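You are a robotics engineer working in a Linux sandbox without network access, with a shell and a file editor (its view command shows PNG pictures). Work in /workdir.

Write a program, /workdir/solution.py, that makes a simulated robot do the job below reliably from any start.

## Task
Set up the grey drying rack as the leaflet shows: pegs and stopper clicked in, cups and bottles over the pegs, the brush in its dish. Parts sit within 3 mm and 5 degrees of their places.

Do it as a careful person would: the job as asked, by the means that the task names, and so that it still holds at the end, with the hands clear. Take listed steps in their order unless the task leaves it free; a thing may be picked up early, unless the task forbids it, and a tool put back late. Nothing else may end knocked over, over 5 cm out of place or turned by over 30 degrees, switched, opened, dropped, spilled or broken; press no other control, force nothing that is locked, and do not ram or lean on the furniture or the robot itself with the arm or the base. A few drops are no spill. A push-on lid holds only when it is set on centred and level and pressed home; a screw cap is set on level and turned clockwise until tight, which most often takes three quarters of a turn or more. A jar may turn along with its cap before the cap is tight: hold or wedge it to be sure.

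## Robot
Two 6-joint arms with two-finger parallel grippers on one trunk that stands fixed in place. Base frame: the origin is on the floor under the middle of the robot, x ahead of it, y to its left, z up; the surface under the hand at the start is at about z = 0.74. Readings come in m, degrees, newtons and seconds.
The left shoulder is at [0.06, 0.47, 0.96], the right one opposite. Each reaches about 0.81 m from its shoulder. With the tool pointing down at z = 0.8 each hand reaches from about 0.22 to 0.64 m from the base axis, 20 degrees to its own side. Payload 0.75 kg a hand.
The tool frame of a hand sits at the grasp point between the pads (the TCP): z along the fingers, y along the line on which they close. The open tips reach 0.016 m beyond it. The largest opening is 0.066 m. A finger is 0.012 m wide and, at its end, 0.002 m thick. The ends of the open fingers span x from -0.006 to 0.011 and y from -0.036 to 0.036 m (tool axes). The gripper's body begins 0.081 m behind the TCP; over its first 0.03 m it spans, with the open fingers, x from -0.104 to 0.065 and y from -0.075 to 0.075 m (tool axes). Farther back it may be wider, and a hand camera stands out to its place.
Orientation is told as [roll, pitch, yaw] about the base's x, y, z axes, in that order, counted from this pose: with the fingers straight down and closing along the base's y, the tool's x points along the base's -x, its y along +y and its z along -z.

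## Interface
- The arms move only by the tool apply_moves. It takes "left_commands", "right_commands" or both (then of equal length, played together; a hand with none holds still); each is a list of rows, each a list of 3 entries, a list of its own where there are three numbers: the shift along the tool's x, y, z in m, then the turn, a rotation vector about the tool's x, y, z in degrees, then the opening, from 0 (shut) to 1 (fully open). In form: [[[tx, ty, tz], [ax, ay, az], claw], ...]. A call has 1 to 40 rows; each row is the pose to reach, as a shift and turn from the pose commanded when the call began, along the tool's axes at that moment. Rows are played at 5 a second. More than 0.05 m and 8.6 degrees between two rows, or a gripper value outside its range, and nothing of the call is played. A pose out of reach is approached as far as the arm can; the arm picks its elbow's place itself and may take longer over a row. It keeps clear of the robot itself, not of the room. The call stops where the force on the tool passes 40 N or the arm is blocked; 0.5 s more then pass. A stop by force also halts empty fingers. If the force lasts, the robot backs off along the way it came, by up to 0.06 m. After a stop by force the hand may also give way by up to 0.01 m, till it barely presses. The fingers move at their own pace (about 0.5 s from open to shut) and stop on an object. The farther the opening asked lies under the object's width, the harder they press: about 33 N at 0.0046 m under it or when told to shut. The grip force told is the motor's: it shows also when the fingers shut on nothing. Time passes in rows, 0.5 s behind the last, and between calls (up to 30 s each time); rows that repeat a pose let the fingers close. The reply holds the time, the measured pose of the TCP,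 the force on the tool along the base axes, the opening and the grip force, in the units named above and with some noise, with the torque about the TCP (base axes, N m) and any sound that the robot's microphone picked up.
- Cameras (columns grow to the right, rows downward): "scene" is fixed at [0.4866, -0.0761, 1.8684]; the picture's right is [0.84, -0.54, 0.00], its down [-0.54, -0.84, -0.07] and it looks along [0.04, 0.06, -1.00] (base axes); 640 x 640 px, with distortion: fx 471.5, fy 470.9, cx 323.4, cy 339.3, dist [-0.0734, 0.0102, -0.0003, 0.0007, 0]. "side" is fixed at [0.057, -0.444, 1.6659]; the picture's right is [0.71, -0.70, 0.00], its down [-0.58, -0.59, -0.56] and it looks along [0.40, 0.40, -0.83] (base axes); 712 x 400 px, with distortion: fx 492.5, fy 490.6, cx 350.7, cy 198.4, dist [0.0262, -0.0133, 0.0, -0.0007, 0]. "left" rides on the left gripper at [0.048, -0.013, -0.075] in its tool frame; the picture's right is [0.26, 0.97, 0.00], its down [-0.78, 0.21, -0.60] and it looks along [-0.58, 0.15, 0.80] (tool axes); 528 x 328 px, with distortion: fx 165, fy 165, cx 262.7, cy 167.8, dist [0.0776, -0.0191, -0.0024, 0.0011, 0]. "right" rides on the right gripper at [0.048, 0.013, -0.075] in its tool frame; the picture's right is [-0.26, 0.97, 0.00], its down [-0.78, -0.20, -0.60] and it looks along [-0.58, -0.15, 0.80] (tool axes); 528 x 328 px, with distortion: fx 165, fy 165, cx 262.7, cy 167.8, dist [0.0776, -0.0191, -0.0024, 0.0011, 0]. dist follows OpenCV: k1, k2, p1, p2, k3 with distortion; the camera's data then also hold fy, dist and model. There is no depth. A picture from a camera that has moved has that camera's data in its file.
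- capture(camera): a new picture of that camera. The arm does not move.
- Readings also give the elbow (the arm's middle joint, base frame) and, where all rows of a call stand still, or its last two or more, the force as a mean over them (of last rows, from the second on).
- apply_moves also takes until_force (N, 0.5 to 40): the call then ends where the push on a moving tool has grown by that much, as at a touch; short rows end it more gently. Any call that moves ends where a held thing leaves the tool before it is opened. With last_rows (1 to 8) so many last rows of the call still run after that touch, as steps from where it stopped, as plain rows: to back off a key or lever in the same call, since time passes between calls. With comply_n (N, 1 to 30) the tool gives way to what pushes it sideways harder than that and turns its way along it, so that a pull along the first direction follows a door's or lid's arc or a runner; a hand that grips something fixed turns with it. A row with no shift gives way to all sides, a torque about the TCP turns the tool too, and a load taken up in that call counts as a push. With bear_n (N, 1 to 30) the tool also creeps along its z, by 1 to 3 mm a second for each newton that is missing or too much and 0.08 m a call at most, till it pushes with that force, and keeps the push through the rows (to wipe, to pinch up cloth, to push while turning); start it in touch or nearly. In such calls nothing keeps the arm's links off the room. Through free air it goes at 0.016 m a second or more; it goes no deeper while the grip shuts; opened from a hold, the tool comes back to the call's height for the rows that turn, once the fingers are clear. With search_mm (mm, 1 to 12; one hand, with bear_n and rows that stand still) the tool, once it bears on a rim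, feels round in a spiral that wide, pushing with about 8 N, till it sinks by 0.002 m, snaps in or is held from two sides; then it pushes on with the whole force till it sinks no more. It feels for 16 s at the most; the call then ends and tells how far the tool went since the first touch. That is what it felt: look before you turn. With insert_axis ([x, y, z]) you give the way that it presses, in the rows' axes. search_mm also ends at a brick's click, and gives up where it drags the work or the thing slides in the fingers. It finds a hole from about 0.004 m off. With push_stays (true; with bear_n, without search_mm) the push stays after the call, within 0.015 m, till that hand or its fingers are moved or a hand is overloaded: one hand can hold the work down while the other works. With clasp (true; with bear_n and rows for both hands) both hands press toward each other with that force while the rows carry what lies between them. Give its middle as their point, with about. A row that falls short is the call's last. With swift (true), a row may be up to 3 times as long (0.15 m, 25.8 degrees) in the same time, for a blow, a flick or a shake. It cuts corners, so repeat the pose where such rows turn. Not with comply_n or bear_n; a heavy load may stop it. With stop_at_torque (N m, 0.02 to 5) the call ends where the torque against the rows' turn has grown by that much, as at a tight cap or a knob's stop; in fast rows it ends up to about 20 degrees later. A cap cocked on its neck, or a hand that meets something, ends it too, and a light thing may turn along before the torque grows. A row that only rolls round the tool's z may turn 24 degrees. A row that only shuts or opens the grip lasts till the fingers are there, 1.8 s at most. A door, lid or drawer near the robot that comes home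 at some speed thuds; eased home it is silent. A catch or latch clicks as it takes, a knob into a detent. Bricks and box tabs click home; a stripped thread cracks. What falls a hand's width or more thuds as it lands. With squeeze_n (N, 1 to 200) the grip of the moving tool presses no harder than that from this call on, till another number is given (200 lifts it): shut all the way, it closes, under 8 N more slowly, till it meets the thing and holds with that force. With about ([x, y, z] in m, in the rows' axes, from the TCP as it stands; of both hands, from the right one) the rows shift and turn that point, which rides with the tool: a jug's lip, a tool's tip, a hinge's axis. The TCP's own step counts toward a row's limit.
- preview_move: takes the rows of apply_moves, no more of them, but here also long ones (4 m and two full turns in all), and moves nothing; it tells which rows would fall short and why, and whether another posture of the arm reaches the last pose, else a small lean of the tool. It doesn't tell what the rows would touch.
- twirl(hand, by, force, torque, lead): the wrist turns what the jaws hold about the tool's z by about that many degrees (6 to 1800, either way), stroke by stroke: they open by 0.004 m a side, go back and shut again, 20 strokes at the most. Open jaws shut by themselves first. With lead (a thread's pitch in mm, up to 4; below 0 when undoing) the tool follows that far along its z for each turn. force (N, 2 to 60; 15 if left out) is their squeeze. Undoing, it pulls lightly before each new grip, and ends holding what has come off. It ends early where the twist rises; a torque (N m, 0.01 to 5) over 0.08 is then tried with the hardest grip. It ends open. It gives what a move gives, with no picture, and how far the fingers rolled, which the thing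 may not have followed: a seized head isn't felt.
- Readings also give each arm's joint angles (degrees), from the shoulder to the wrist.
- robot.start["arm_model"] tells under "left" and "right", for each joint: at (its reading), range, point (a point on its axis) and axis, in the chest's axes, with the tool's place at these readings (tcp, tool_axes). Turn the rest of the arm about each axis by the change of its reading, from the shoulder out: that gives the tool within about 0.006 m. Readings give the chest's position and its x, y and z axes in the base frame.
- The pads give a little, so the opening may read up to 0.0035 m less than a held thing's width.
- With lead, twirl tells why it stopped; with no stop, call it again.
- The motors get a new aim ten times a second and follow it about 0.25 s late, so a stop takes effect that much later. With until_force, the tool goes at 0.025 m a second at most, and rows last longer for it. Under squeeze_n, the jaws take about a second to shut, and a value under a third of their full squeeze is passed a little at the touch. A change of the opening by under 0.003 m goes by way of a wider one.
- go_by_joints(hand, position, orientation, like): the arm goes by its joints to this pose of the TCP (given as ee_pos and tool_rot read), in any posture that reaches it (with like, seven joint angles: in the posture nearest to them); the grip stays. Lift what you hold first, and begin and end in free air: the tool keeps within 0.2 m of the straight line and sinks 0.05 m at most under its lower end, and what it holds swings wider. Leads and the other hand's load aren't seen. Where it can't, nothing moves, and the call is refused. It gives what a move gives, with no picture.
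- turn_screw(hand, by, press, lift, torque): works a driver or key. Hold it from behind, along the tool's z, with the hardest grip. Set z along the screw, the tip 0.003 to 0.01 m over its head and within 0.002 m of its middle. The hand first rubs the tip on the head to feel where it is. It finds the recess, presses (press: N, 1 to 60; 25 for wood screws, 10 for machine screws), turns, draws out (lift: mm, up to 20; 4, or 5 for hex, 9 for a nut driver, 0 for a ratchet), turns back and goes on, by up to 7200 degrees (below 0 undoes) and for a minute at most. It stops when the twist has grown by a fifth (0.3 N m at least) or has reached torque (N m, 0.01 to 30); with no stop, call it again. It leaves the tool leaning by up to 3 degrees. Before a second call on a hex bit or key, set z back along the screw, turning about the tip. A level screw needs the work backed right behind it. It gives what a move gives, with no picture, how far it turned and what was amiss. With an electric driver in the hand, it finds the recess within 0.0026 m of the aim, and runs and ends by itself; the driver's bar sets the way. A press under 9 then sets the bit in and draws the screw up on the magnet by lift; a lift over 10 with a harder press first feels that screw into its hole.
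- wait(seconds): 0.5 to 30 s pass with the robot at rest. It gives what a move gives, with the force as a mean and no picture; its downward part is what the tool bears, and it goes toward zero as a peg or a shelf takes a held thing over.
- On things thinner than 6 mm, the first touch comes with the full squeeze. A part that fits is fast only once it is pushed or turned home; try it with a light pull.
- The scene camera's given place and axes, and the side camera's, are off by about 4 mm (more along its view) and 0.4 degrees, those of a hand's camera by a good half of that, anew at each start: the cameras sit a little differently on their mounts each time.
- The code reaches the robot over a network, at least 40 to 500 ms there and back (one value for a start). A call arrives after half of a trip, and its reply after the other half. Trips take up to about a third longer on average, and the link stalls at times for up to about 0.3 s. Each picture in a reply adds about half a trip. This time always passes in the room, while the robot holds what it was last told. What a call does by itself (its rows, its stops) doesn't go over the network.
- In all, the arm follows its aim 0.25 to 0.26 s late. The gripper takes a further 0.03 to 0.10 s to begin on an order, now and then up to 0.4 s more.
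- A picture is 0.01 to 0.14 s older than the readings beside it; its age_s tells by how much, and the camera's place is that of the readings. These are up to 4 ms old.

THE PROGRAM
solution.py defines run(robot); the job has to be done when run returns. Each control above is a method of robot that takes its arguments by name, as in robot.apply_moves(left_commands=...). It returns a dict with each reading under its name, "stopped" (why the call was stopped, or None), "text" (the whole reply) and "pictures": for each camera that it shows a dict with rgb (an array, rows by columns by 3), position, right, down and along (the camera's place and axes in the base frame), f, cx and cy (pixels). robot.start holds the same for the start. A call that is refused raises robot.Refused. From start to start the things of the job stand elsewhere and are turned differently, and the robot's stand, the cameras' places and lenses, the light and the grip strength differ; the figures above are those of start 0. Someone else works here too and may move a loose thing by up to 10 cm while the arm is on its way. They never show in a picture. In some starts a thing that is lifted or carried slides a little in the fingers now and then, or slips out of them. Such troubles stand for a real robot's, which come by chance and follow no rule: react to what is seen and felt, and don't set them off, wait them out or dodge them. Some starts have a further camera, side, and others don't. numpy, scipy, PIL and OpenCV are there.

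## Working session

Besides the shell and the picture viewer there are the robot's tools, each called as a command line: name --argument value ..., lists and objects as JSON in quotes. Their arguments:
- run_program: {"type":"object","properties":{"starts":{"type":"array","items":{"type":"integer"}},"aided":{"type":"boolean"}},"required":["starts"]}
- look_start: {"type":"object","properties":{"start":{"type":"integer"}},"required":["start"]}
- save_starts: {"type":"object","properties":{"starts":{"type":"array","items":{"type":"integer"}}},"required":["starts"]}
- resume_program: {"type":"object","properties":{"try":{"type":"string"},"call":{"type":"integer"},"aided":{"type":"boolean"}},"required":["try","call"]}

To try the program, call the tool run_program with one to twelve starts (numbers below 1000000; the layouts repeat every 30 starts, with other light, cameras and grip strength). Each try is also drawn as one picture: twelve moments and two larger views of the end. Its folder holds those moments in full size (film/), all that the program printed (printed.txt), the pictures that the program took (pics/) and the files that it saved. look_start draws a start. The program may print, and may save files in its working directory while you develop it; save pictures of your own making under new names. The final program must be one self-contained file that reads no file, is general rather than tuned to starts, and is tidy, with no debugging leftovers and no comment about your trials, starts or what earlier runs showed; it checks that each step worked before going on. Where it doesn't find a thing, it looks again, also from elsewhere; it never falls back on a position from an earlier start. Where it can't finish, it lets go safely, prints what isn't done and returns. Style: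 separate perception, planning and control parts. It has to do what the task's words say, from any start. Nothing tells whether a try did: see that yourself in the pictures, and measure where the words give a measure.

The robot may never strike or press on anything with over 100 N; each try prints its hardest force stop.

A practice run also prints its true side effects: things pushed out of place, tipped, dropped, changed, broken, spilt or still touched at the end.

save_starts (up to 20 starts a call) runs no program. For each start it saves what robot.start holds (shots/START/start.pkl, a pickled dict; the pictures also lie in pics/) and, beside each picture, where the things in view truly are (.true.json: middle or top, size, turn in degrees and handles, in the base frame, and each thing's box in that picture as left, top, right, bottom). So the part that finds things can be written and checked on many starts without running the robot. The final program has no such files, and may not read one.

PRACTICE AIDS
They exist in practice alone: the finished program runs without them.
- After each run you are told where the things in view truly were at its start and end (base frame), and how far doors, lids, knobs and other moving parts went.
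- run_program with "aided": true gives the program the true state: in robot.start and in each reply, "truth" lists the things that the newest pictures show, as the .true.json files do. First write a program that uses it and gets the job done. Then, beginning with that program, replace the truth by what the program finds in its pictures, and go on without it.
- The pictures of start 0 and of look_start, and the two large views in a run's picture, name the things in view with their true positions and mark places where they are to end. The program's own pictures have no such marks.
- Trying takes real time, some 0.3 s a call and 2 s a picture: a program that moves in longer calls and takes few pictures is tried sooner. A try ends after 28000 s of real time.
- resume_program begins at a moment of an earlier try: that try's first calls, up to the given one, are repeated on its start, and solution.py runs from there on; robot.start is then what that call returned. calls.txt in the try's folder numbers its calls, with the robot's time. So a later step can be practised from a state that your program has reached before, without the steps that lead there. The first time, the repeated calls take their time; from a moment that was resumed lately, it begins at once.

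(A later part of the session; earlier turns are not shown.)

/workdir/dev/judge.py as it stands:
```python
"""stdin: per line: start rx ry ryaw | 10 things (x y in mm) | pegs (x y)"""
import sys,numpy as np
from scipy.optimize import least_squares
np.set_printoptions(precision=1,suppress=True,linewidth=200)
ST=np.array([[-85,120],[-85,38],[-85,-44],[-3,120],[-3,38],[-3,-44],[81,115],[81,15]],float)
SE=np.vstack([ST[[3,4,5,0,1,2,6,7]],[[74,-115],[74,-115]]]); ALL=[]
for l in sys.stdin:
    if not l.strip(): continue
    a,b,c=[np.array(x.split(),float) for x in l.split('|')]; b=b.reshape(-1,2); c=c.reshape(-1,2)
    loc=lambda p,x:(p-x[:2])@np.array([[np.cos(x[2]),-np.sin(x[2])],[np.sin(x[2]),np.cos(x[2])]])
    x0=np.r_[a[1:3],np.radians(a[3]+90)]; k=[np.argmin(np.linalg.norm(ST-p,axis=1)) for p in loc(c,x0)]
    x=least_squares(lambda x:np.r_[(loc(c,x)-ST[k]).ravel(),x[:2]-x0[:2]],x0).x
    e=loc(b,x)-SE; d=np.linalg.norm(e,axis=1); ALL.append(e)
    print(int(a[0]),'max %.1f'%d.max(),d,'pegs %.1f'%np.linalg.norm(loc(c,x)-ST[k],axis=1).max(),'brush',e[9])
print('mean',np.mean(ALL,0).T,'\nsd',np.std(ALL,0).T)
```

View /workdir/tmp/m.png

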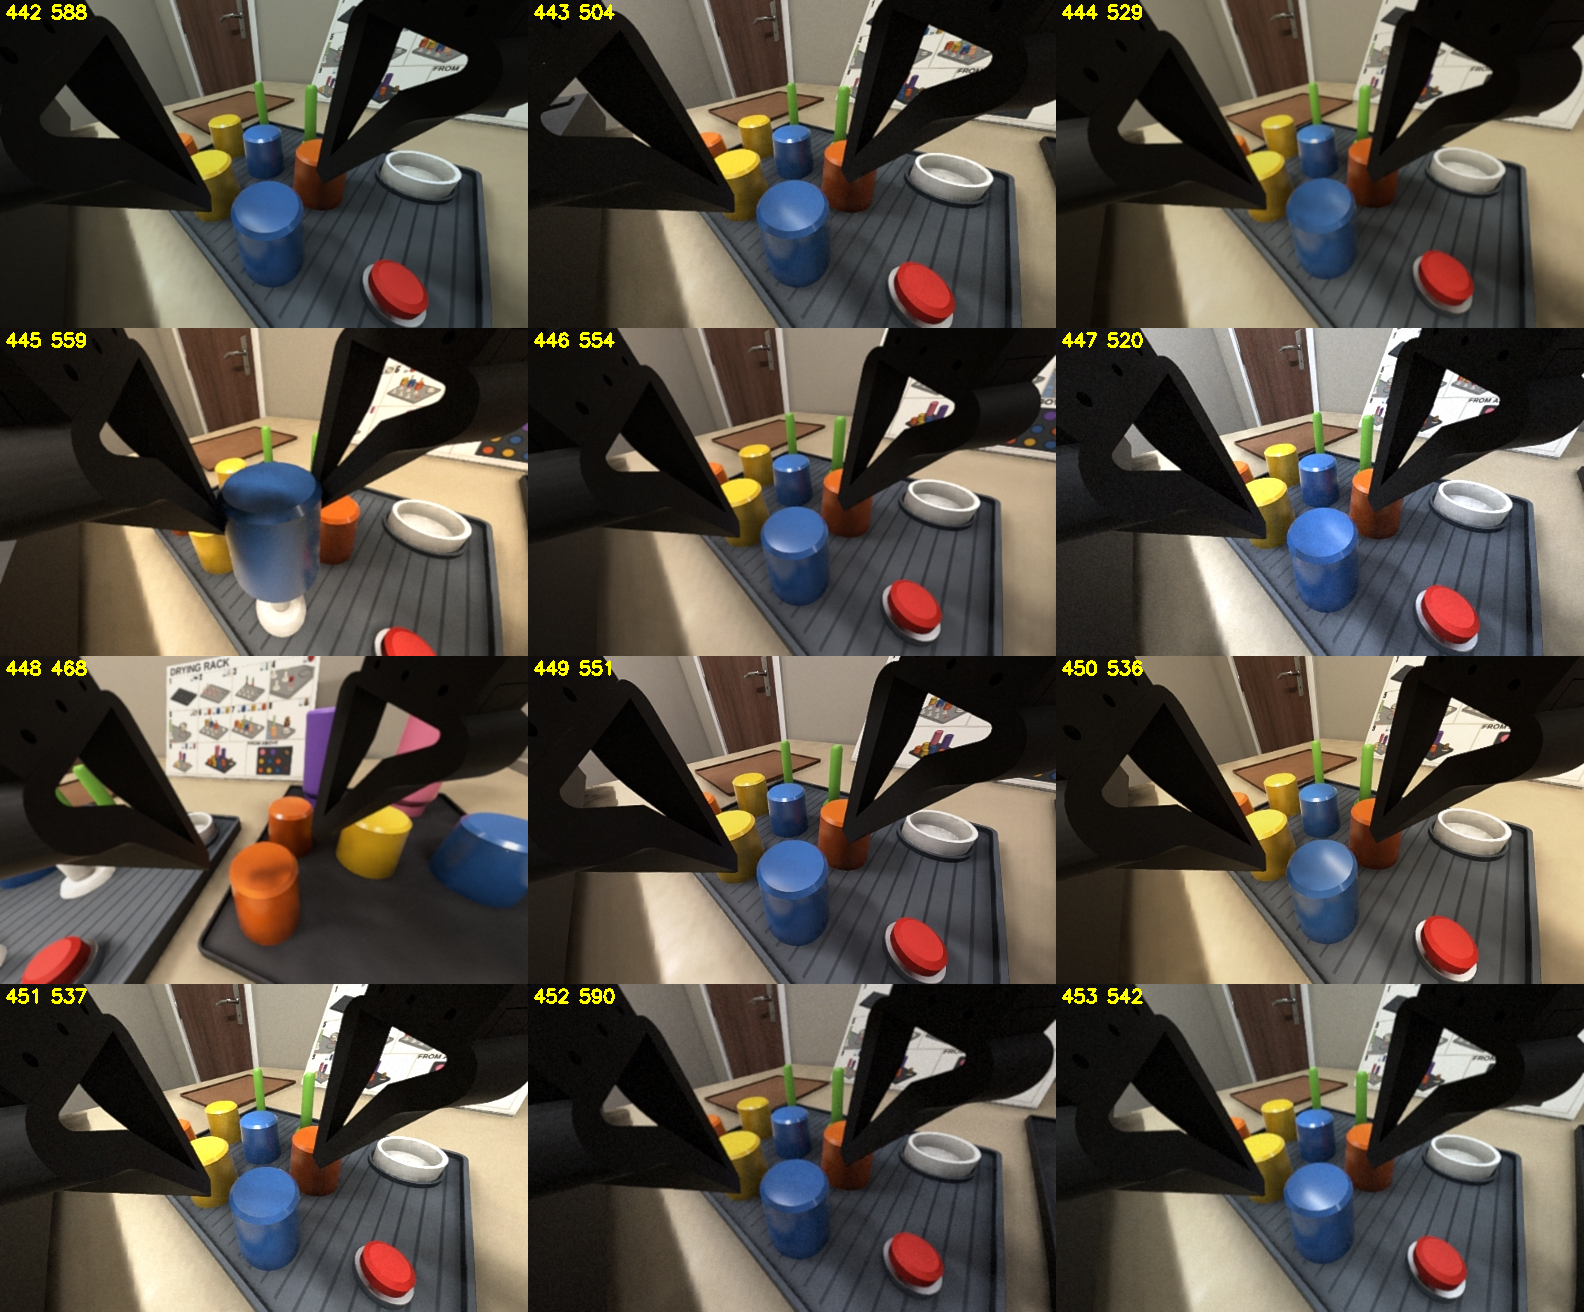

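run_program --starts '[7014,7015,7016,7017,7018,7019,7020,7021,7022,7023,7024,7025]'

```text
start 7014: the program ran to its end; ended at 1036 s after 648 calls; force stops 0; side effects: none; picture: runs/035_start7014/film.png
truly, at the start (base frame, m): grey drying rack middle [0.522, 0.021, 0.753], turned -92.0 degrees; yellow espresso cup middle [0.428, -0.343, 0.772], turned -95.0 degrees; blue espresso cup middle [0.42, -0.426, 0.772], turned -95.0 degrees; orange espresso cup middle [0.435, -0.26, 0.772], turned -95.0 degrees; orange espresso cup middle [0.521, -0.268, 0.772], turned -95.0 degrees; yellow espresso cup middle [0.514, -0.351, 0.772], turned -95.0 degrees; blue espresso cup middle [0.506, -0.433, 0.772], turned -95.0 degrees; pink drinking bottle middle [0.63, -0.421, 0.814], turned -95.0 degrees; purple drinking bottle middle [0.64, -0.302, 0.814], turned -95.0 degrees; white brush dish middle [0.59, 0.257, 0.756], turned -90.0 degrees; round pot brush middle [0.585, 0.402, 0.777], turned -90.0 degrees; short white peg middle [0.435, 0.41, 0.766], turned -90.0 degrees; short white peg middle [0.435, 0.332, 0.766], turned -90.0 degrees; short white peg middle [0.435, 0.254, 0.766], turned -90.0 degrees; short white peg middle [0.507, 0.41, 0.766], turned -90.0 degrees; short white peg middle [0.507, 0.332, 0.766], turned -90.0 degrees
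truly, at the end (base frame, m): grey drying rack middle [0.394, 0.002, 0.753], turned -86.0 degrees; yellow espresso cup middle [0.383, 0.121, 0.782], turned -83.0 degrees; blue espresso cup middle [0.388, 0.04, 0.782], turned -45.0 degrees; orange espresso cup middle [0.396, -0.042, 0.782], turned -72.0 degrees; orange espresso cup middle [0.3, 0.115, 0.782], turned -67.0 degrees; yellow espresso cup middle [0.306, 0.032, 0.782], turned -76.0 degrees; blue espresso cup middle [0.312, -0.048, 0.782], turned -40.0 degrees; pink drinking bottle middle [0.468, 0.122, 0.824], turned -15.0 degrees; purple drinking bottle middle [0.474, 0.023, 0.824], turned -61.0 degrees; white brush dish middle [0.476, -0.107, 0.766], turned -153.0 degrees; round pot brush middle [0.477, -0.107, 0.791], turned -170.0 degrees; short white peg middle [0.395, -0.042, 0.777], turned -133.0 degrees; short white peg middle [0.313, -0.049, 0.776], turned -131.0 degrees; short white peg middle [0.389, 0.039, 0.776], turned -115.0 degrees; short white peg middle [0.307, 0.033, 0.776], turned -143.0 degrees; short white peg middle [0.383, 0.121, 0.776], turned -120.0 degrees

start 7015: the program ran to its end; ended at 990 s after 606 calls; force stops 0; side effects: none; picture: runs/035_start7015/film.png
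truly, at the start (base frame, m): grey drying rack middle [0.568, 0.017, 0.753], turned -88.0 degrees; yellow espresso cup middle [0.433, -0.315, 0.772], turned -88.0 degrees; blue espresso cup middle [0.436, -0.398, 0.772], turned -88.0 degrees; orange espresso cup middle [0.431, -0.232, 0.772], turned -88.0 degrees; orange espresso cup middle [0.517, -0.23, 0.772], turned -88.0 degrees; yellow espresso cup middle [0.519, -0.313, 0.772], turned -88.0 degrees; blue espresso cup middle [0.521, -0.396, 0.772], turned -88.0 degrees; pink drinking bottle middle [0.643, -0.369, 0.814], turned -88.0 degrees; purple drinking bottle middle [0.64, -0.249, 0.814], turned -88.0 degrees; white brush dish middle [0.59, 0.296, 0.756], turned -96.0 degrees; round pot brush middle [0.599, 0.44, 0.777], turned -96.0 degrees; short white peg middle [0.451, 0.463, 0.766], turned -96.0 degrees; short white peg middle [0.443, 0.386, 0.766], turned -96.0 degrees; short white peg middle [0.435, 0.308, 0.766], turned -96.0 degrees; short white peg middle [0.522, 0.456, 0.766], turned -96.0 degrees; short white peg middle [0.515, 0.379, 0.766], turned -96.0 degrees
truly, at the end (base frame, m): grey drying rack middle [0.389, 0.007, 0.753], turned -85.0 degrees; yellow espresso cup middle [0.375, 0.127, 0.782], turned -79.0 degrees; blue espresso cup middle [0.383, 0.045, 0.782], turned -43.0 degrees; orange espresso cup middle [0.391, -0.038, 0.782], turned -71.0 degrees; orange espresso cup middle [0.293, 0.119, 0.782], turned -77.0 degrees; yellow espresso cup middle [0.302, 0.037, 0.782], turned -76.0 degrees; blue espresso cup middle [0.31, -0.045, 0.782], turned -38.0 degrees; pink drinking bottle middle [0.46, 0.128, 0.824], turned -27.0 degrees; purple drinking bottle middle [0.469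, 0.029, 0.824], turned -58.0 degrees; white brush dish middle [0.474, -0.1, 0.766], turned -164.0 degrees; round pot brush middle [0.474, -0.1, 0.791], turned -174.0 degrees; short white peg middle [0.384, 0.045, 0.776], turned -141.0 degrees; short white peg middle [0.31, -0.044, 0.776], turned -150.0 degrees; short white peg middle [0.391, -0.037, 0.776], turned -127.0 degrees; short white peg middle [0.294, 0.119, 0.776], turned -147.0 degrees; short white peg middle [0.376, 0.127, 0.776], turned -132.0 degrees
Trying again, because the right arm has stopped (stopped in row 7 (right hand): the held thing left the tool; the commanded pose is now the measured one).

start 7016: the program ran to its end; ended at 1104 s after 586 calls; force stops 0; side effects: none; picture: runs/035_start7016/film.png
truly, at the start (base frame, m): grey drying rack middle [0.525, 0.024, 0.753], turned -90.0 degrees; yellow espresso cup middle [0.419, -0.33, 0.772], turned -94.0 degrees; blue espresso cup middle [0.414, -0.413, 0.772], turned -94.0 degrees; orange espresso cup middle [0.424, -0.248, 0.772], turned -94.0 degrees; orange espresso cup middle [0.51, -0.253, 0.772], turned -94.0 degrees; yellow espresso cup middle [0.505, -0.336, 0.772], turned -94.0 degrees; blue espresso cup middle [0.5, -0.419, 0.772], turned -94.0 degrees; pink drinking bottle middle [0.623, -0.403, 0.814], turned -94.0 degrees; purple drinking bottle middle [0.63, -0.284, 0.814], turned -94.0 degrees; white brush dish middle [0.634, 0.298, 0.756], turned -88.0 degrees; round pot brush middle [0.623, 0.443, 0.777], turned -88.0 degrees; short white peg middle [0.473, 0.445, 0.766], turned -88.0 degrees; short white peg middle [0.476, 0.367, 0.766], turned -88.0 degrees; short white peg middle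 [0.479, 0.289, 0.766], turned -88.0 degrees; short white peg middle [0.545, 0.448, 0.766], turned -88.0 degrees; short white peg middle [0.548, 0.37, 0.766], turned -88.0 degrees
truly, at the end (base frame, m): grey drying rack middle [0.397, 0.006, 0.753], turned -85.0 degrees; yellow espresso cup middle [0.385, 0.125, 0.782], turned -82.0 degrees; blue espresso cup middle [0.392, 0.042, 0.782], turned -44.0 degrees; orange espresso cup middle [0.398, -0.039, 0.782], turned -73.0 degrees; orange espresso cup middle [0.304, 0.118, 0.782], turned -67.0 degrees; yellow espresso cup middle [0.309, 0.035, 0.782], turned -76.0 degrees; blue espresso cup middle [0.316, -0.044, 0.782], turned -41.0 degrees; pink drinking bottle middle [0.469, 0.125, 0.824], turned -74.0 degrees; purple drinking bottle middle [0.476, 0.027, 0.824], turned -61.0 degrees; white brush dish middle [0.481, -0.103, 0.766], turned -157.0 degrees; round pot brush middle [0.48, -0.104, 0.791], turned -172.0 degrees; short white peg middle [0.316, -0.044, 0.777], turned -137.0 degrees; short white peg middle [0.391, 0.043, 0.776], turned -115.0 degrees; short white peg middle [0.31, 0.037, 0.776], turned -146.0 degrees; short white peg middle [0.385, 0.125, 0.776], turned -123.0 degrees; short white peg middle [0.303, 0.119, 0.777], turned -124.0 degrees

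start 7017: the program ran to its end; ended at 1136 s after 576 calls; force stops 0; side effects: none; picture: runs/035_start7017/film.png
truly, at the start (base frame, m): grey drying rack middle [0.563, 0.016, 0.753], turned -92.0 degrees; yellow espresso cup middle [0.424, -0.341, 0.772], turned -87.0 degrees; blue espresso cup middle [0.428, -0.423, 0.772], turned -87.0 degrees; orange espresso cup middle [0.419, -0.258, 0.772], turned -87.0 degrees; orange espresso cup middle [0.505, -0.253, 0.772], turned -87.0 degrees; yellow espresso cup middle [0.51, -0.336, 0.772], turned -87.0 degrees; blue espresso cup middle [0.514, -0.419, 0.772], turned -87.0 degrees; pink drinking bottle middle [0.635, -0.39, 0.814], turned -87.0 degrees; purple drinking bottle middle [0.628, -0.27, 0.814], turned -87.0 degrees; white brush dish middle [0.59, 0.257, 0.756], turned -90.0 degrees; round pot brush middle [0.585, 0.402, 0.777], turned -90.0 degrees; short white peg middle [0.435, 0.41, 0.766], turned -90.0 degrees; short white peg middle [0.435, 0.332, 0.766], turned -90.0 degrees; short white peg middle [0.435, 0.254, 0.766], turned -90.0 degrees; short white peg middle [0.507, 0.41, 0.766], turned -90.0 degrees; short white peg middle [0.507, 0.332, 0.766], turned -90.0 degrees
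truly, at the end (base frame, m): grey drying rack middle [0.393, 0.008, 0.753], turned -86.0 degrees; yellow espresso cup middle [0.382, 0.127, 0.782], turned -90.0 degrees; blue espresso cup middle [0.388, 0.046, 0.782], turned -36.0 degrees; orange espresso cup middle [0.394, -0.037, 0.782], turned -65.0 degrees; orange espresso cup middle [0.301, 0.121, 0.782], turned -75.0 degrees; yellow espresso cup middle [0.306, 0.041, 0.782], turned -69.0 degrees; blue espresso cup middle [0.311, -0.042, 0.782], turned -33.0 degrees; pink drinking bottle middle [0.468, 0.129, 0.824], turned -69.0 degrees; purple drinking bottle middle [0.473, 0.029, 0.824], turned -56.0 degrees; white brush dish middle [0.475, -0.102, 0.766], turned -153.0 degrees; round pot brush middle [0.476, -0.102, 0.791], turned -169.0 degrees; short white peg middle [0.388, 0.046, 0.777], turned -133.0 degrees; short white peg middle [0.312, -0.042, 0.776], turned -134.0 degrees; short white peg middle [0.394, -0.037, 0.777], turned -117.0 degrees; short white peg middle [0.301, 0.122, 0.777], turned -133.0 degrees; short white peg middle [0.383, 0.127, 0.776], turned -120.0 degrees

start 7018: the program ran to its end; ended at 1108 s after 586 calls; force stops 0; side effects: none; picture: runs/035_start7018/film.png
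truly, at the start (base frame, m): grey drying rack middle [0.578, 0.005, 0.753], turned -90.0 degrees; yellow espresso cup middle [0.43, -0.307, 0.772], turned -91.0 degrees; blue espresso cup middle [0.429, -0.39, 0.772], turned -91.0 degrees; orange espresso cup middle [0.431, -0.224, 0.772], turned -91.0 degrees; orange espresso cup middle [0.517, -0.225, 0.772], turned -91.0 degrees; yellow espresso cup middle [0.516, -0.308, 0.772], turned -91.0 degrees; blue espresso cup middle [0.515, -0.391, 0.772], turned -91.0 degrees; pink drinking bottle middle [0.637, -0.37, 0.814], turned -91.0 degrees; purple drinking bottle middle [0.639, -0.25, 0.814], turned -91.0 degrees; white brush dish middle [0.59, 0.257, 0.756], turned -90.0 degrees; round pot brush middle [0.585, 0.402, 0.777], turned -90.0 degrees; short white peg middle [0.435, 0.41, 0.766], turned -90.0 degrees; short white peg middle [0.435, 0.332, 0.766], turned -90.0 degrees; short white peg middle [0.435, 0.254, 0.766], turned -90.0 degrees; short white peg middle [0.507, 0.41, 0.766], turned -90.0 degrees; short white peg middle [0.507, 0.332, 0.766], turned -90.0 degrees
truly, at the end (base frame, m): grey drying rack middle [0.396, 0.009, 0.753], turned -86.0 degrees; yellow espresso cup middle [0.387, 0.129, 0.782], turned -83.0 degrees; blue espresso cup middle [0.391, 0.047, 0.782], turned -46.0 degrees; orange espresso cup middle [0.397, -0.035, 0.782], turned -72.0 degrees; orange espresso cup middle [0.305, 0.123, 0.782], turned -81.0 degrees; yellow espresso cup middle [0.309, 0.041, 0.782], turned -76.0 degrees; blue espresso cup middle [0.314, -0.041, 0.782], turned -41.0 degrees; pink drinking bottle middle [0.471, 0.129, 0.824], turned -75.0 degrees; purple drinking bottle middle [0.476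, 0.03, 0.824], turned -62.0 degrees; white brush dish middle [0.478, -0.101, 0.766], turned -158.0 degrees; round pot brush middle [0.479, -0.101, 0.791], turned -167.0 degrees; short white peg middle [0.397, -0.034, 0.777], turned -135.0 degrees; short white peg middle [0.315, -0.04, 0.776], turned -132.0 degrees; short white peg middle [0.392, 0.047, 0.776], turned -111.0 degrees; short white peg middle [0.386, 0.129, 0.776], turned -131.0 degrees; short white peg middle [0.31, 0.042, 0.776], turned -129.0 degrees

start 7019: the program ran to its end; ended at 1254 s after 596 calls; force stops 0; side effects: none; picture: runs/035_start7019/film.png
truly, at the start (base frame, m): grey drying rack middle [0.529, 0.01, 0.753], turned -85.0 degrees; yellow espresso cup middle [0.44, -0.325, 0.772], turned -92.0 degrees; blue espresso cup middle [0.437, -0.408, 0.772], turned -92.0 degrees; orange espresso cup middle [0.443, -0.242, 0.772], turned -92.0 degrees; orange espresso cup middle [0.529, -0.245, 0.772], turned -92.0 degrees; yellow espresso cup middle [0.526, -0.328, 0.772], turned -92.0 degrees; blue espresso cup middle [0.523, -0.411, 0.772], turned -92.0 degrees; pink drinking bottle middle [0.646, -0.392, 0.814], turned -92.0 degrees; purple drinking bottle middle [0.65, -0.272, 0.814], turned -92.0 degrees; white brush dish middle [0.583, 0.274, 0.756], turned -93.0 degrees; round pot brush middle [0.584, 0.419, 0.777], turned -93.0 degrees; short white peg middle [0.435, 0.433, 0.766], turned -93.0 degrees; short white peg middle [0.431, 0.356, 0.766], turned -93.0 degrees; short white peg middle [0.428, 0.278, 0.766], turned -93.0 degrees; short white peg middle [0.507, 0.43, 0.766], turned -93.0 degrees; short white peg middle [0.503, 0.352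, 0.766], turned -93.0 degrees
truly, at the end (base frame, m): grey drying rack middle [0.392, 0.002, 0.753], turned -86.0 degrees; yellow espresso cup middle [0.382, 0.121, 0.782], turned -81.0 degrees; blue espresso cup middle [0.387, 0.04, 0.782], turned -44.0 degrees; orange espresso cup middle [0.393, -0.043, 0.782], turned -71.0 degrees; orange espresso cup middle [0.299, 0.116, 0.782], turned -80.0 degrees; yellow espresso cup middle [0.305, 0.035, 0.782], turned -74.0 degrees; blue espresso cup middle [0.309, -0.048, 0.782], turned -39.0 degrees; pink drinking bottle middle [0.467, 0.122, 0.824], turned -14.0 degrees; purple drinking bottle middle [0.472, 0.021, 0.824], turned -60.0 degrees; white brush dish middle [0.474, -0.109, 0.766], turned -159.0 degrees; round pot brush middle [0.473, -0.109, 0.791], turned -172.0 degrees; short white peg middle [0.387, 0.039, 0.776], turned -139.0 degrees; short white peg middle [0.311, -0.048, 0.776], turned -140.0 degrees; short white peg middle [0.393, -0.042, 0.776], turned -122.0 degrees; short white peg middle [0.3, 0.116, 0.776], turned -142.0 degrees; short white peg middle [0.382, 0.121, 0.776], turned -119.0 degrees

start 7020: the program ran to its end; ended at 1140 s after 572 calls; force stops 0; side effects: none; picture: runs/035_start7020/film.png
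truly, at the start (base frame, m): grey drying rack middle [0.534, 0.021, 0.753], turned -90.0 degrees; yellow espresso cup middle [0.463, -0.351, 0.772], turned -88.0 degrees; blue espresso cup middle [0.467, -0.434, 0.772], turned -88.0 degrees; orange espresso cup middle [0.46, -0.268, 0.772], turned -88.0 degrees; orange espresso cup middle [0.546, -0.265, 0.772], turned -88.0 degrees; yellow espresso cup middle [0.549, -0.348, 0.772], turned -88.0 degrees; blue espresso cup middle [0.553, -0.431, 0.772], turned -88.0 degrees; pink drinking bottle middle [0.674, -0.403, 0.814], turned -88.0 degrees; purple drinking bottle middle [0.669, -0.283, 0.814], turned -88.0 degrees; white brush dish middle [0.588, 0.264, 0.756], turned -92.0 degrees; round pot brush middle [0.588, 0.409, 0.777], turned -92.0 degrees; short white peg middle [0.438, 0.422, 0.766], turned -92.0 degrees; short white peg middle [0.436, 0.344, 0.766], turned -92.0 degrees; short white peg middle [0.433, 0.266, 0.766], turned -92.0 degrees; short white peg middle [0.51, 0.42, 0.766], turned -92.0 degrees; short white peg middle [0.508, 0.342, 0.766], turned -92.0 degrees
truly, at the end (base frame, m): grey drying rack middle [0.385, 0.002, 0.753], turned -85.0 degrees; yellow espresso cup middle [0.373, 0.121, 0.782], turned -88.0 degrees; blue espresso cup middle [0.381, 0.039, 0.782], turned -36.0 degrees; orange espresso cup middle [0.387, -0.043, 0.782], turned -62.0 degrees; orange espresso cup middle [0.291, 0.115, 0.782], turned -73.0 degrees; yellow espresso cup middle [0.299, 0.032, 0.782], turned -68.0 degrees; blue espresso cup middle [0.304, -0.05, 0.782], turned -33.0 degrees; pink drinking bottle middle [0.458, 0.124, 0.824], turned -53.0 degrees; purple drinking bottle middle [0.465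, 0.022, 0.824], turned -55.0 degrees; white brush dish middle [0.469, -0.107, 0.766], turned -156.0 degrees; round pot brush middle [0.47, -0.108, 0.791], turned -172.0 degrees; short white peg middle [0.38, 0.04, 0.776], turned -138.0 degrees; short white peg middle [0.305, -0.049, 0.777], turned -138.0 degrees; short white peg middle [0.386, -0.042, 0.777], turned -121.0 degrees; short white peg middle [0.291, 0.114, 0.776], turned -142.0 degrees; short white peg middle [0.373, 0.121, 0.776], turned -117.0 degrees
Trying again, because the short peg is not where it was.

start 7021: the program ran to its end; ended at 1075 s after 630 calls; force stops 0; side effects: none; picture: runs/035_start7021/film.png
truly, at the start (base frame, m): grey drying rack middle [0.555, 0.016, 0.753], turned -94.0 degrees; yellow espresso cup middle [0.46, -0.353, 0.772], turned -91.0 degrees; blue espresso cup middle [0.458, -0.436, 0.772], turned -91.0 degrees; orange espresso cup middle [0.462, -0.27, 0.772], turned -91.0 degrees; orange espresso cup middle [0.548, -0.272, 0.772], turned -91.0 degrees; yellow espresso cup middle [0.546, -0.355, 0.772], turned -91.0 degrees; blue espresso cup middle [0.544, -0.438, 0.772], turned -91.0 degrees; pink drinking bottle middle [0.667, -0.417, 0.814], turned -91.0 degrees; purple drinking bottle middle [0.669, -0.297, 0.814], turned -91.0 degrees; white brush dish middle [0.64, 0.301, 0.756], turned -88.0 degrees; round pot brush middle [0.63, 0.446, 0.777], turned -88.0 degrees; short white peg middle [0.48, 0.449, 0.766], turned -88.0 degrees; short white peg middle [0.483, 0.371, 0.766], turned -88.0 degrees; short white peg middle [0.485, 0.293, 0.766], turned -88.0 degrees; short white peg middle [0.552, 0.451, 0.766], turned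 -88.0 degrees; short white peg middle [0.555, 0.373, 0.766], turned -88.0 degrees
truly, at the end (base frame, m): grey drying rack middle [0.383, 0.003, 0.753], turned -86.0 degrees; yellow espresso cup middle [0.373, 0.122, 0.782], turned -90.0 degrees; blue espresso cup middle [0.378, 0.041, 0.782], turned -38.0 degrees; orange espresso cup middle [0.383, -0.041, 0.782], turned -65.0 degrees; orange espresso cup middle [0.291, 0.116, 0.782], turned -75.0 degrees; yellow espresso cup middle [0.296, 0.035, 0.782], turned -70.0 degrees; blue espresso cup middle [0.301, -0.047, 0.782], turned -35.0 degrees; pink drinking bottle middle [0.457, 0.122, 0.824], turned -55.0 degrees; purple drinking bottle middle [0.463, 0.022, 0.824], turned -57.0 degrees; white brush dish middle [0.466, -0.106, 0.766], turned -157.0 degrees; round pot brush middle [0.465, -0.107, 0.791], turned -171.0 degrees; short white peg middle [0.384, -0.041, 0.776], turned -145.0 degrees; short white peg middle [0.302, -0.046, 0.776], turned -140.0 degrees; short white peg middle [0.378, 0.041, 0.776], turned -115.0 degrees; short white peg middle [0.297, 0.035, 0.776], turned -147.0 degrees; short white peg middle [0.373, 0.123, 0.776], turned -124.0 degrees

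start 7022: the program ran to its end; ended at 1238 s after 601 calls; force stops 0; side effects: none; picture: runs/035_start7022/film.png
truly, at the start (base frame, m): grey drying rack middle [0.531, 0.006, 0.753], turned -91.0 degrees; yellow espresso cup middle [0.42, -0.316, 0.772], turned -87.0 degrees; blue espresso cup middle [0.425, -0.399, 0.772], turned -87.0 degrees; orange espresso cup middle [0.415, -0.234, 0.772], turned -87.0 degrees; orange espresso cup middle [0.501, -0.229, 0.772], turned -87.0 degrees; yellow espresso cup middle [0.506, -0.311, 0.772], turned -87.0 degrees; blue espresso cup middle [0.51, -0.394, 0.772], turned -87.0 degrees; pink drinking bottle middle [0.631, -0.364, 0.814], turned -87.0 degrees; purple drinking bottle middle [0.624, -0.244, 0.814], turned -87.0 degrees; white brush dish middle [0.594, 0.256, 0.756], turned -86.0 degrees; round pot brush middle [0.578, 0.401, 0.777], turned -86.0 degrees; short white peg middle [0.428, 0.397, 0.766], turned -86.0 degrees; short white peg middle [0.433, 0.32, 0.766], turned -86.0 degrees; short white peg middle [0.439, 0.242, 0.766], turned -86.0 degrees; short white peg middle [0.499, 0.403, 0.766], turned -86.0 degrees; short white peg middle [0.505, 0.325, 0.766], turned -86.0 degrees
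truly, at the end (base frame, m): grey drying rack middle [0.392, 0.01, 0.753], turned -86.0 degrees; yellow espresso cup middle [0.382, 0.129, 0.782], turned -93.0 degrees; blue espresso cup middle [0.387, 0.048, 0.782], turned -40.0 degrees; orange espresso cup middle [0.393, -0.034, 0.782], turned -68.0 degrees; orange espresso cup middle [0.3, 0.123, 0.782], turned -78.0 degrees; yellow espresso cup middle [0.306, 0.042, 0.782], turned -72.0 degrees; blue espresso cup middle [0.311, -0.039, 0.782], turned -37.0 degrees; pink drinking bottle middle [0.466, 0.131, 0.824], turned -72.0 degrees; purple drinking bottle middle [0.474, 0.03, 0.824], turned -58.0 degrees; white brush dish middle [0.474, -0.101, 0.766], turned -153.0 degrees; round pot brush middle [0.475, -0.101, 0.791], turned -169.0 degrees; short white peg middle [0.393, -0.035, 0.777], turned -131.0 degrees; short white peg middle [0.311, -0.04, 0.776], turned -128.0 degrees; short white peg middle [0.387, 0.047, 0.776], turned -105.0 degrees; short white peg middle [0.305, 0.042, 0.776], turned -135.0 degrees; short white peg middle [0.381, 0.129, 0.776], turned -114.0 degrees

start 7023: the program ran to its end; ended at 1097 s after 576 calls; force stops 0; side effects: none; picture: runs/035_start7023/film.png
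truly, at the start (base frame, m): grey drying rack middle [0.533, 0.004, 0.753], turned -88.0 degrees; yellow espresso cup middle [0.421, -0.313, 0.772], turned -92.0 degrees; blue espresso cup middle [0.418, -0.395, 0.772], turned -92.0 degrees; orange espresso cup middle [0.424, -0.23, 0.772], turned -92.0 degrees; orange espresso cup middle [0.51, -0.233, 0.772], turned -92.0 degrees; yellow espresso cup middle [0.507, -0.316, 0.772], turned -92.0 degrees; blue espresso cup middle [0.503, -0.399, 0.772], turned -92.0 degrees; pink drinking bottle middle [0.626, -0.381, 0.814], turned -92.0 degrees; purple drinking bottle middle [0.631, -0.261, 0.814], turned -92.0 degrees; white brush dish middle [0.612, 0.301, 0.756], turned -93.0 degrees; round pot brush middle [0.614, 0.446, 0.777], turned -93.0 degrees; short white peg middle [0.465, 0.461, 0.766], turned -93.0 degrees; short white peg middle [0.461, 0.384, 0.766], turned -93.0 degrees; short white peg middle [0.457, 0.306, 0.766], turned -93.0 degrees; short white peg middle [0.537, 0.458, 0.766], turned -93.0 degrees; short white peg middle [0.533, 0.38, 0.766], turned -93.0 degrees
truly, at the end (base frame, m): grey drying rack middle [0.39, 0.004, 0.753], turned -86.0 degrees; yellow espresso cup middle [0.38, 0.124, 0.782], turned -85.0 degrees; blue espresso cup middle [0.385, 0.042, 0.782], turned -46.0 degrees; orange espresso cup middle [0.392, -0.04, 0.782], turned -73.0 degrees; orange espresso cup middle [0.297, 0.118, 0.782], turned -67.0 degrees; yellow espresso cup middle [0.302, 0.036, 0.782], turned -77.0 degrees; blue espresso cup middle [0.309, -0.045, 0.782], turned -41.0 degrees; pink drinking bottle middle [0.464, 0.124, 0.824], turned -75.0 degrees; purple drinking bottle middle [0.47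, 0.025, 0.824], turned -59.0 degrees; white brush dish middle [0.473, -0.105, 0.766], turned -160.0 degrees; round pot brush middle [0.473, -0.105, 0.791], turned 180.0 degrees; short white peg middle [0.385, 0.042, 0.776], turned -145.0 degrees; short white peg middle [0.309, -0.045, 0.776], turned -118.0 degrees; short white peg middle [0.391, -0.04, 0.776], turned -126.0 degrees; short white peg middle [0.297, 0.118, 0.776], turned -149.0 degrees; short white peg middle [0.379, 0.125, 0.777], turned -131.0 degrees

start 7024: the program ran to its end; ended at 989 s after 566 calls; force stops 0; side effects: none; picture: runs/035_start7024/film.png
truly, at the start (base frame, m): grey drying rack middle [0.568, 0.017, 0.753], turned -86.0 degrees; yellow espresso cup middle [0.432, -0.34, 0.772], turned -95.0 degrees; blue espresso cup middle [0.425, -0.423, 0.772], turned -95.0 degrees; orange espresso cup middle [0.439, -0.258, 0.772], turned -95.0 degrees; orange espresso cup middle [0.525, -0.265, 0.772], turned -95.0 degrees; yellow espresso cup middle [0.518, -0.348, 0.772], turned -95.0 degrees; blue espresso cup middle [0.511, -0.43, 0.772], turned -95.0 degrees; pink drinking bottle middle [0.634, -0.418, 0.814], turned -95.0 degrees; purple drinking bottle middle [0.644, -0.298, 0.814], turned -95.0 degrees; white brush dish middle [0.594, 0.3, 0.756], turned -86.0 degrees; round pot brush middle [0.579, 0.444, 0.777], turned -86.0 degrees; short white peg middle [0.429, 0.442, 0.766], turned -86.0 degrees; short white peg middle [0.434, 0.364, 0.766], turned -86.0 degrees; short white peg middle [0.44, 0.286, 0.766], turned -86.0 degrees; short white peg middle [0.501, 0.447, 0.766], turned -86.0 degrees; short white peg middle [0.506, 0.369,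 0.766], turned -86.0 degrees
truly, at the end (base frame, m): grey drying rack middle [0.388, 0.009, 0.753], turned -85.0 degrees; yellow espresso cup middle [0.376, 0.129, 0.782], turned -82.0 degrees; blue espresso cup middle [0.382, 0.046, 0.782], turned -44.0 degrees; orange espresso cup middle [0.39, -0.035, 0.782], turned -72.0 degrees; orange espresso cup middle [0.294, 0.122, 0.782], turned -80.0 degrees; yellow espresso cup middle [0.3, 0.041, 0.782], turned -75.0 degrees; blue espresso cup middle [0.306, -0.041, 0.782], turned -40.0 degrees; pink drinking bottle middle [0.461, 0.129, 0.824], turned -14.0 degrees; purple drinking bottle middle [0.468, 0.031, 0.824], turned -60.0 degrees; white brush dish middle [0.472, -0.099, 0.766], turned -154.0 degrees; round pot brush middle [0.472, -0.1, 0.791], turned -168.0 degrees; short white peg middle [0.389, -0.034, 0.777], turned -138.0 degrees; short white peg middle [0.308, -0.041, 0.776], turned -135.0 degrees; short white peg middle [0.383, 0.047, 0.776], turned -118.0 degrees; short white peg middle [0.301, 0.041, 0.776], turned -143.0 degrees; short white peg middle [0.377, 0.129, 0.776], turned -121.0 degrees

start 7025: the program ran to its end; ended at 1049 s after 599 calls; force stops 0; side effects: none; picture: runs/035_start7025/film.png
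truly, at the start (base frame, m): grey drying rack middle [0.531, 0.005, 0.753], turned -87.0 degrees; yellow espresso cup middle [0.472, -0.348, 0.772], turned -93.0 degrees; blue espresso cup middle [0.467, -0.431, 0.772], turned -93.0 degrees; orange espresso cup middle [0.476, -0.265, 0.772], turned -93.0 degrees; orange espresso cup middle [0.562, -0.27, 0.772], turned -93.0 degrees; yellow espresso cup middle [0.557, -0.353, 0.772], turned -93.0 degrees; blue espresso cup middle [0.553, -0.436, 0.772], turned -93.0 degrees; pink drinking bottle middle [0.676, -0.42, 0.814], turned -93.0 degrees; purple drinking bottle middle [0.683, -0.3, 0.814], turned -93.0 degrees; white brush dish middle [0.584, 0.301, 0.756], turned -93.0 degrees; round pot brush middle [0.588, 0.446, 0.777], turned -93.0 degrees; short white peg middle [0.439, 0.463, 0.766], turned -93.0 degrees; short white peg middle [0.434, 0.385, 0.766], turned -93.0 degrees; short white peg middle [0.429, 0.307, 0.766], turned -93.0 degrees; short white peg middle [0.51, 0.459, 0.766], turned -93.0 degrees; short white peg middle [0.506, 0.381, 0.766], turned -93.0 degrees
truly, at the end (base frame, m): grey drying rack middle [0.392, 0.007, 0.753], turned -85.0 degrees; yellow espresso cup middle [0.381, 0.128, 0.782], turned -78.0 degrees; blue espresso cup middle [0.388, 0.045, 0.782], turned -41.0 degrees; orange espresso cup middle [0.393, -0.036, 0.782], turned -67.0 degrees; orange espresso cup middle [0.299, 0.121, 0.782], turned -77.0 degrees; yellow espresso cup middle [0.306, 0.038, 0.782], turned -72.0 degrees; blue espresso cup middle [0.312, -0.043, 0.782], turned -37.0 degrees; pink drinking bottle middle [0.466, 0.129, 0.824], turned -74.0 degrees; purple drinking bottle middle [0.473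, 0.029, 0.824], turned -58.0 degrees; white brush dish middle [0.477, -0.102, 0.766], turned -159.0 degrees; round pot brush middle [0.476, -0.102, 0.791], turned -179.0 degrees; short white peg middle [0.387, 0.046, 0.777], turned -145.0 degrees; short white peg middle [0.312, -0.043, 0.777], turned -143.0 degrees; short white peg middle [0.394, -0.037, 0.776], turned -126.0 degrees; short white peg middle [0.299, 0.12, 0.776], turned -146.0 degrees; short white peg middle [0.381, 0.127, 0.776], turned -121.0 degrees
```

```bash
cd /workdir && python dev/judge.py <<'E'
7014 394 2 -86|383 121 388 40 396 -42 300 115 306 32 312 -48 468 122 474 23 476 -107 477 -107|395 -42 313 -49 389 39 307 33 383 121
7015 389 7 -85|375 127 383 45 391 -38 293 119 302 37 310 -45 460 128 469 29 474 -100 474 -100|384 45 310 -44 391 -37 294 119 376 127
7016 397 6 -85|385 125 392 42 398 -39 304 118 309 35 316 -44 469 125 476 27 481 -103 480 -104|316 -44 391 43 310 37 385 125 303 119
7017 393 8 -86|382 127 388 46 394 -37 301 121 306 41 311 -42 468 129 473 29 475 -102 476 -102|388 46 312 -42 394 -37 301 122 383 127
7018 396 9 -86|387 129 391 47 397 -35 305 123 309 41 314 -41 471 129 476 30 478 -101 479 -101|397 -34 315 -40 392 47 386 129 310 42
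7019 392 2 -86|382 121 387 40 393 -43 299 116 305 35 309 -48 467 122 472 21 474 -109 473 -109|387 39 311 -48 393 -42 300 116 382 121
7020 385 2 -85|373 121 381 39 387 -43 291 115 299 32 304 -50 458 124 465 22 469 -107 470 -108|380 40 305 -49 386 -42 291 114 373 121
7021 383 3 -86|373 122 378 41 383 -41 291 116 296 35 301 -47 457 122 463 22 466 -106 465 -107|384 -41 302 -46 378 41 297 35 373 123
7022 392 10 -86|382 129 387 48 393 -34 300 123 306 42 311 -39 466 131 474 30 474 -101 475 -101|393 -35 311 -40 387 47 305 42 381 129
7023 390 4 -86|380 124 385 42 392 -40 297 118 302 36 309 -45 464 124 470 25 473 -105 473 -105|385 42 309 -45 391 -40 297 118 379 125
7024 388 9 -85|376 129 382 46 390 -35 294 122 300 41 306 -41 461 129 468 31 472 -99 472 -100|389 -34 308 -41 383 47 301 41 377 129
7025 392 7 -85|381 128 388 45 393 -36 299 121 306 38 312 -43 466 129 473 29 477 -102 476 -102|387 46 312 -43 394 -37 299 120 381 127
E
python dev/pegs.py 035; cat dev/pegs.py
```

```text
7014 max 1.5 [0.3 1.1 1.2 0.9 1.5 1.3 1.2 0.5 1.1 0.6] pegs 0.5 brush [0.1 0.6]
7015 max 1.4 [1.  0.5 1.3 1.2 0.4 1.  1.4 0.8 0.4 0.4] pegs 0.7 brush [-0.2  0.3]
7016 max 2.2 [0.2 1.6 0.8 1.2 2.2 0.6 1.7 0.8 1.3 0.8] pegs 0.6 brush [ 0.2 -0.8]
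7017 max 1.6 [0.8 0.6 0.7 0.8 1.1 0.8 1.6 1.1 0.2 0.9] pegs 0.7 brush [0.9 0.1]
7018 max 1.4 [0.8 0.5 0.4 1.  1.1 1.4 0.8 0.9 0.5 0.9] pegs 0.7 brush [ 0.8 -0.5]
7019 max 1.8 [0.3 0.6 0.7 1.  1.1 1.8 1.1 1.2 0.9 1.4] pegs 0.5 brush [-1.2 -0.8]
7020 max 1.8 [0.4 1.5 1.  0.6 1.4 1.2 1.4 1.6 0.5 1.8] pegs 0.6 brush [ 0.9 -1.5]
7021 max 1.6 [0.7 0.3 0.7 1.3 0.7 1.1 1.3 1.6 1.  0.4] pegs 0.7 brush [-0.3 -0.3]
7022 max 1.7 [0.8 0.7 0.6 0.8 1.  1.2 1.2 1.7 1.1 1.2] pegs 0.7 brush [ 0.6 -1.1]
7023 max 1.4 [1.  0.3 1.4 0.2 1.1 0.4 1.4 0.4 0.5 0.5] pegs 1.0 brush [ 0.5 -0.2]
7024 max 1.5 [0.7 1.5 1.  1.2 1.1 1.4 1.3 0.6 0.9 0.8] pegs 0.7 brush [ 0.7 -0.5]
7025 max 1.3 [1.2 0.9 0.8 0.6 0.9 0.2 1.3 0.4 1.3 0.6] pegs 0.9 brush [ 0.1 -0.6]
mean [[ 0.1  0.   0.4 -0.2 -0.2 -0.5  0.6 -0.2  0.2  0.2]
 [-0.  -0.1 -0.3 -0.3 -0.4 -0.1 -0.4 -0.2 -0.1 -0.4]] 
sd [[0.6 0.7 0.6 0.6 0.7 0.7 0.6 0.7 0.6 0.6]
 [0.4 0.7 0.6 0.6 0.9 0.7 0.9 0.8 0.6 0.6]]
"""For each try of a run: the right hand's picture that shows most of the pegs and the stopper, just after the dish is set."""
import sys,glob,cv2,numpy as np
ims=[]
for d in sorted(glob.glob('/workdir/runs/%s_start*'%sys.argv[1]),key=lambda d:int(d.split('start')[1])):
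    fs=sorted(glob.glob(d+'/pics/*_right.png'),key=lambda f:int(f.split('/')[-1].split('_')[0]))
    best=None
    for f in fs:
        if int(f.split('/')[-1].split('_')[0])<300: continue
        im=cv2.imread(f); h,s,v=np.moveaxis(cv2.cvtColor(im,cv2.COLOR_BGR2HSV).astype(int),-1,0)
        green=((h>36)&(h<55)&(s>110)&(v>50)).sum(); red=(((h<4)|(h>176))&(s>160)&(v>70)).sum(); yel=((h>21)&(h<31)&(s>170)&(v>110)).sum()
        sc=min(green,900)*min(red,500)*(yel<1500)*(red<2500)
        if best is None or sc>best[0]: best=(sc,f,im)
    im=best[2][::-1,::-1].copy(); cv2.putText(im,d.split('start')[1]+' '+best[1].split('/')[-1][:3],(5,18),0,0.6,(0,255,255),2); ims.append(im)
while len(ims)%3: ims.append(np.zeros_like(ims[0]))
cv2.imwrite('/workdir/tmp/m.png',np.vstack([np.hstack(ims[i:i+3]) for i in range(0,len(ims),3)]))
```

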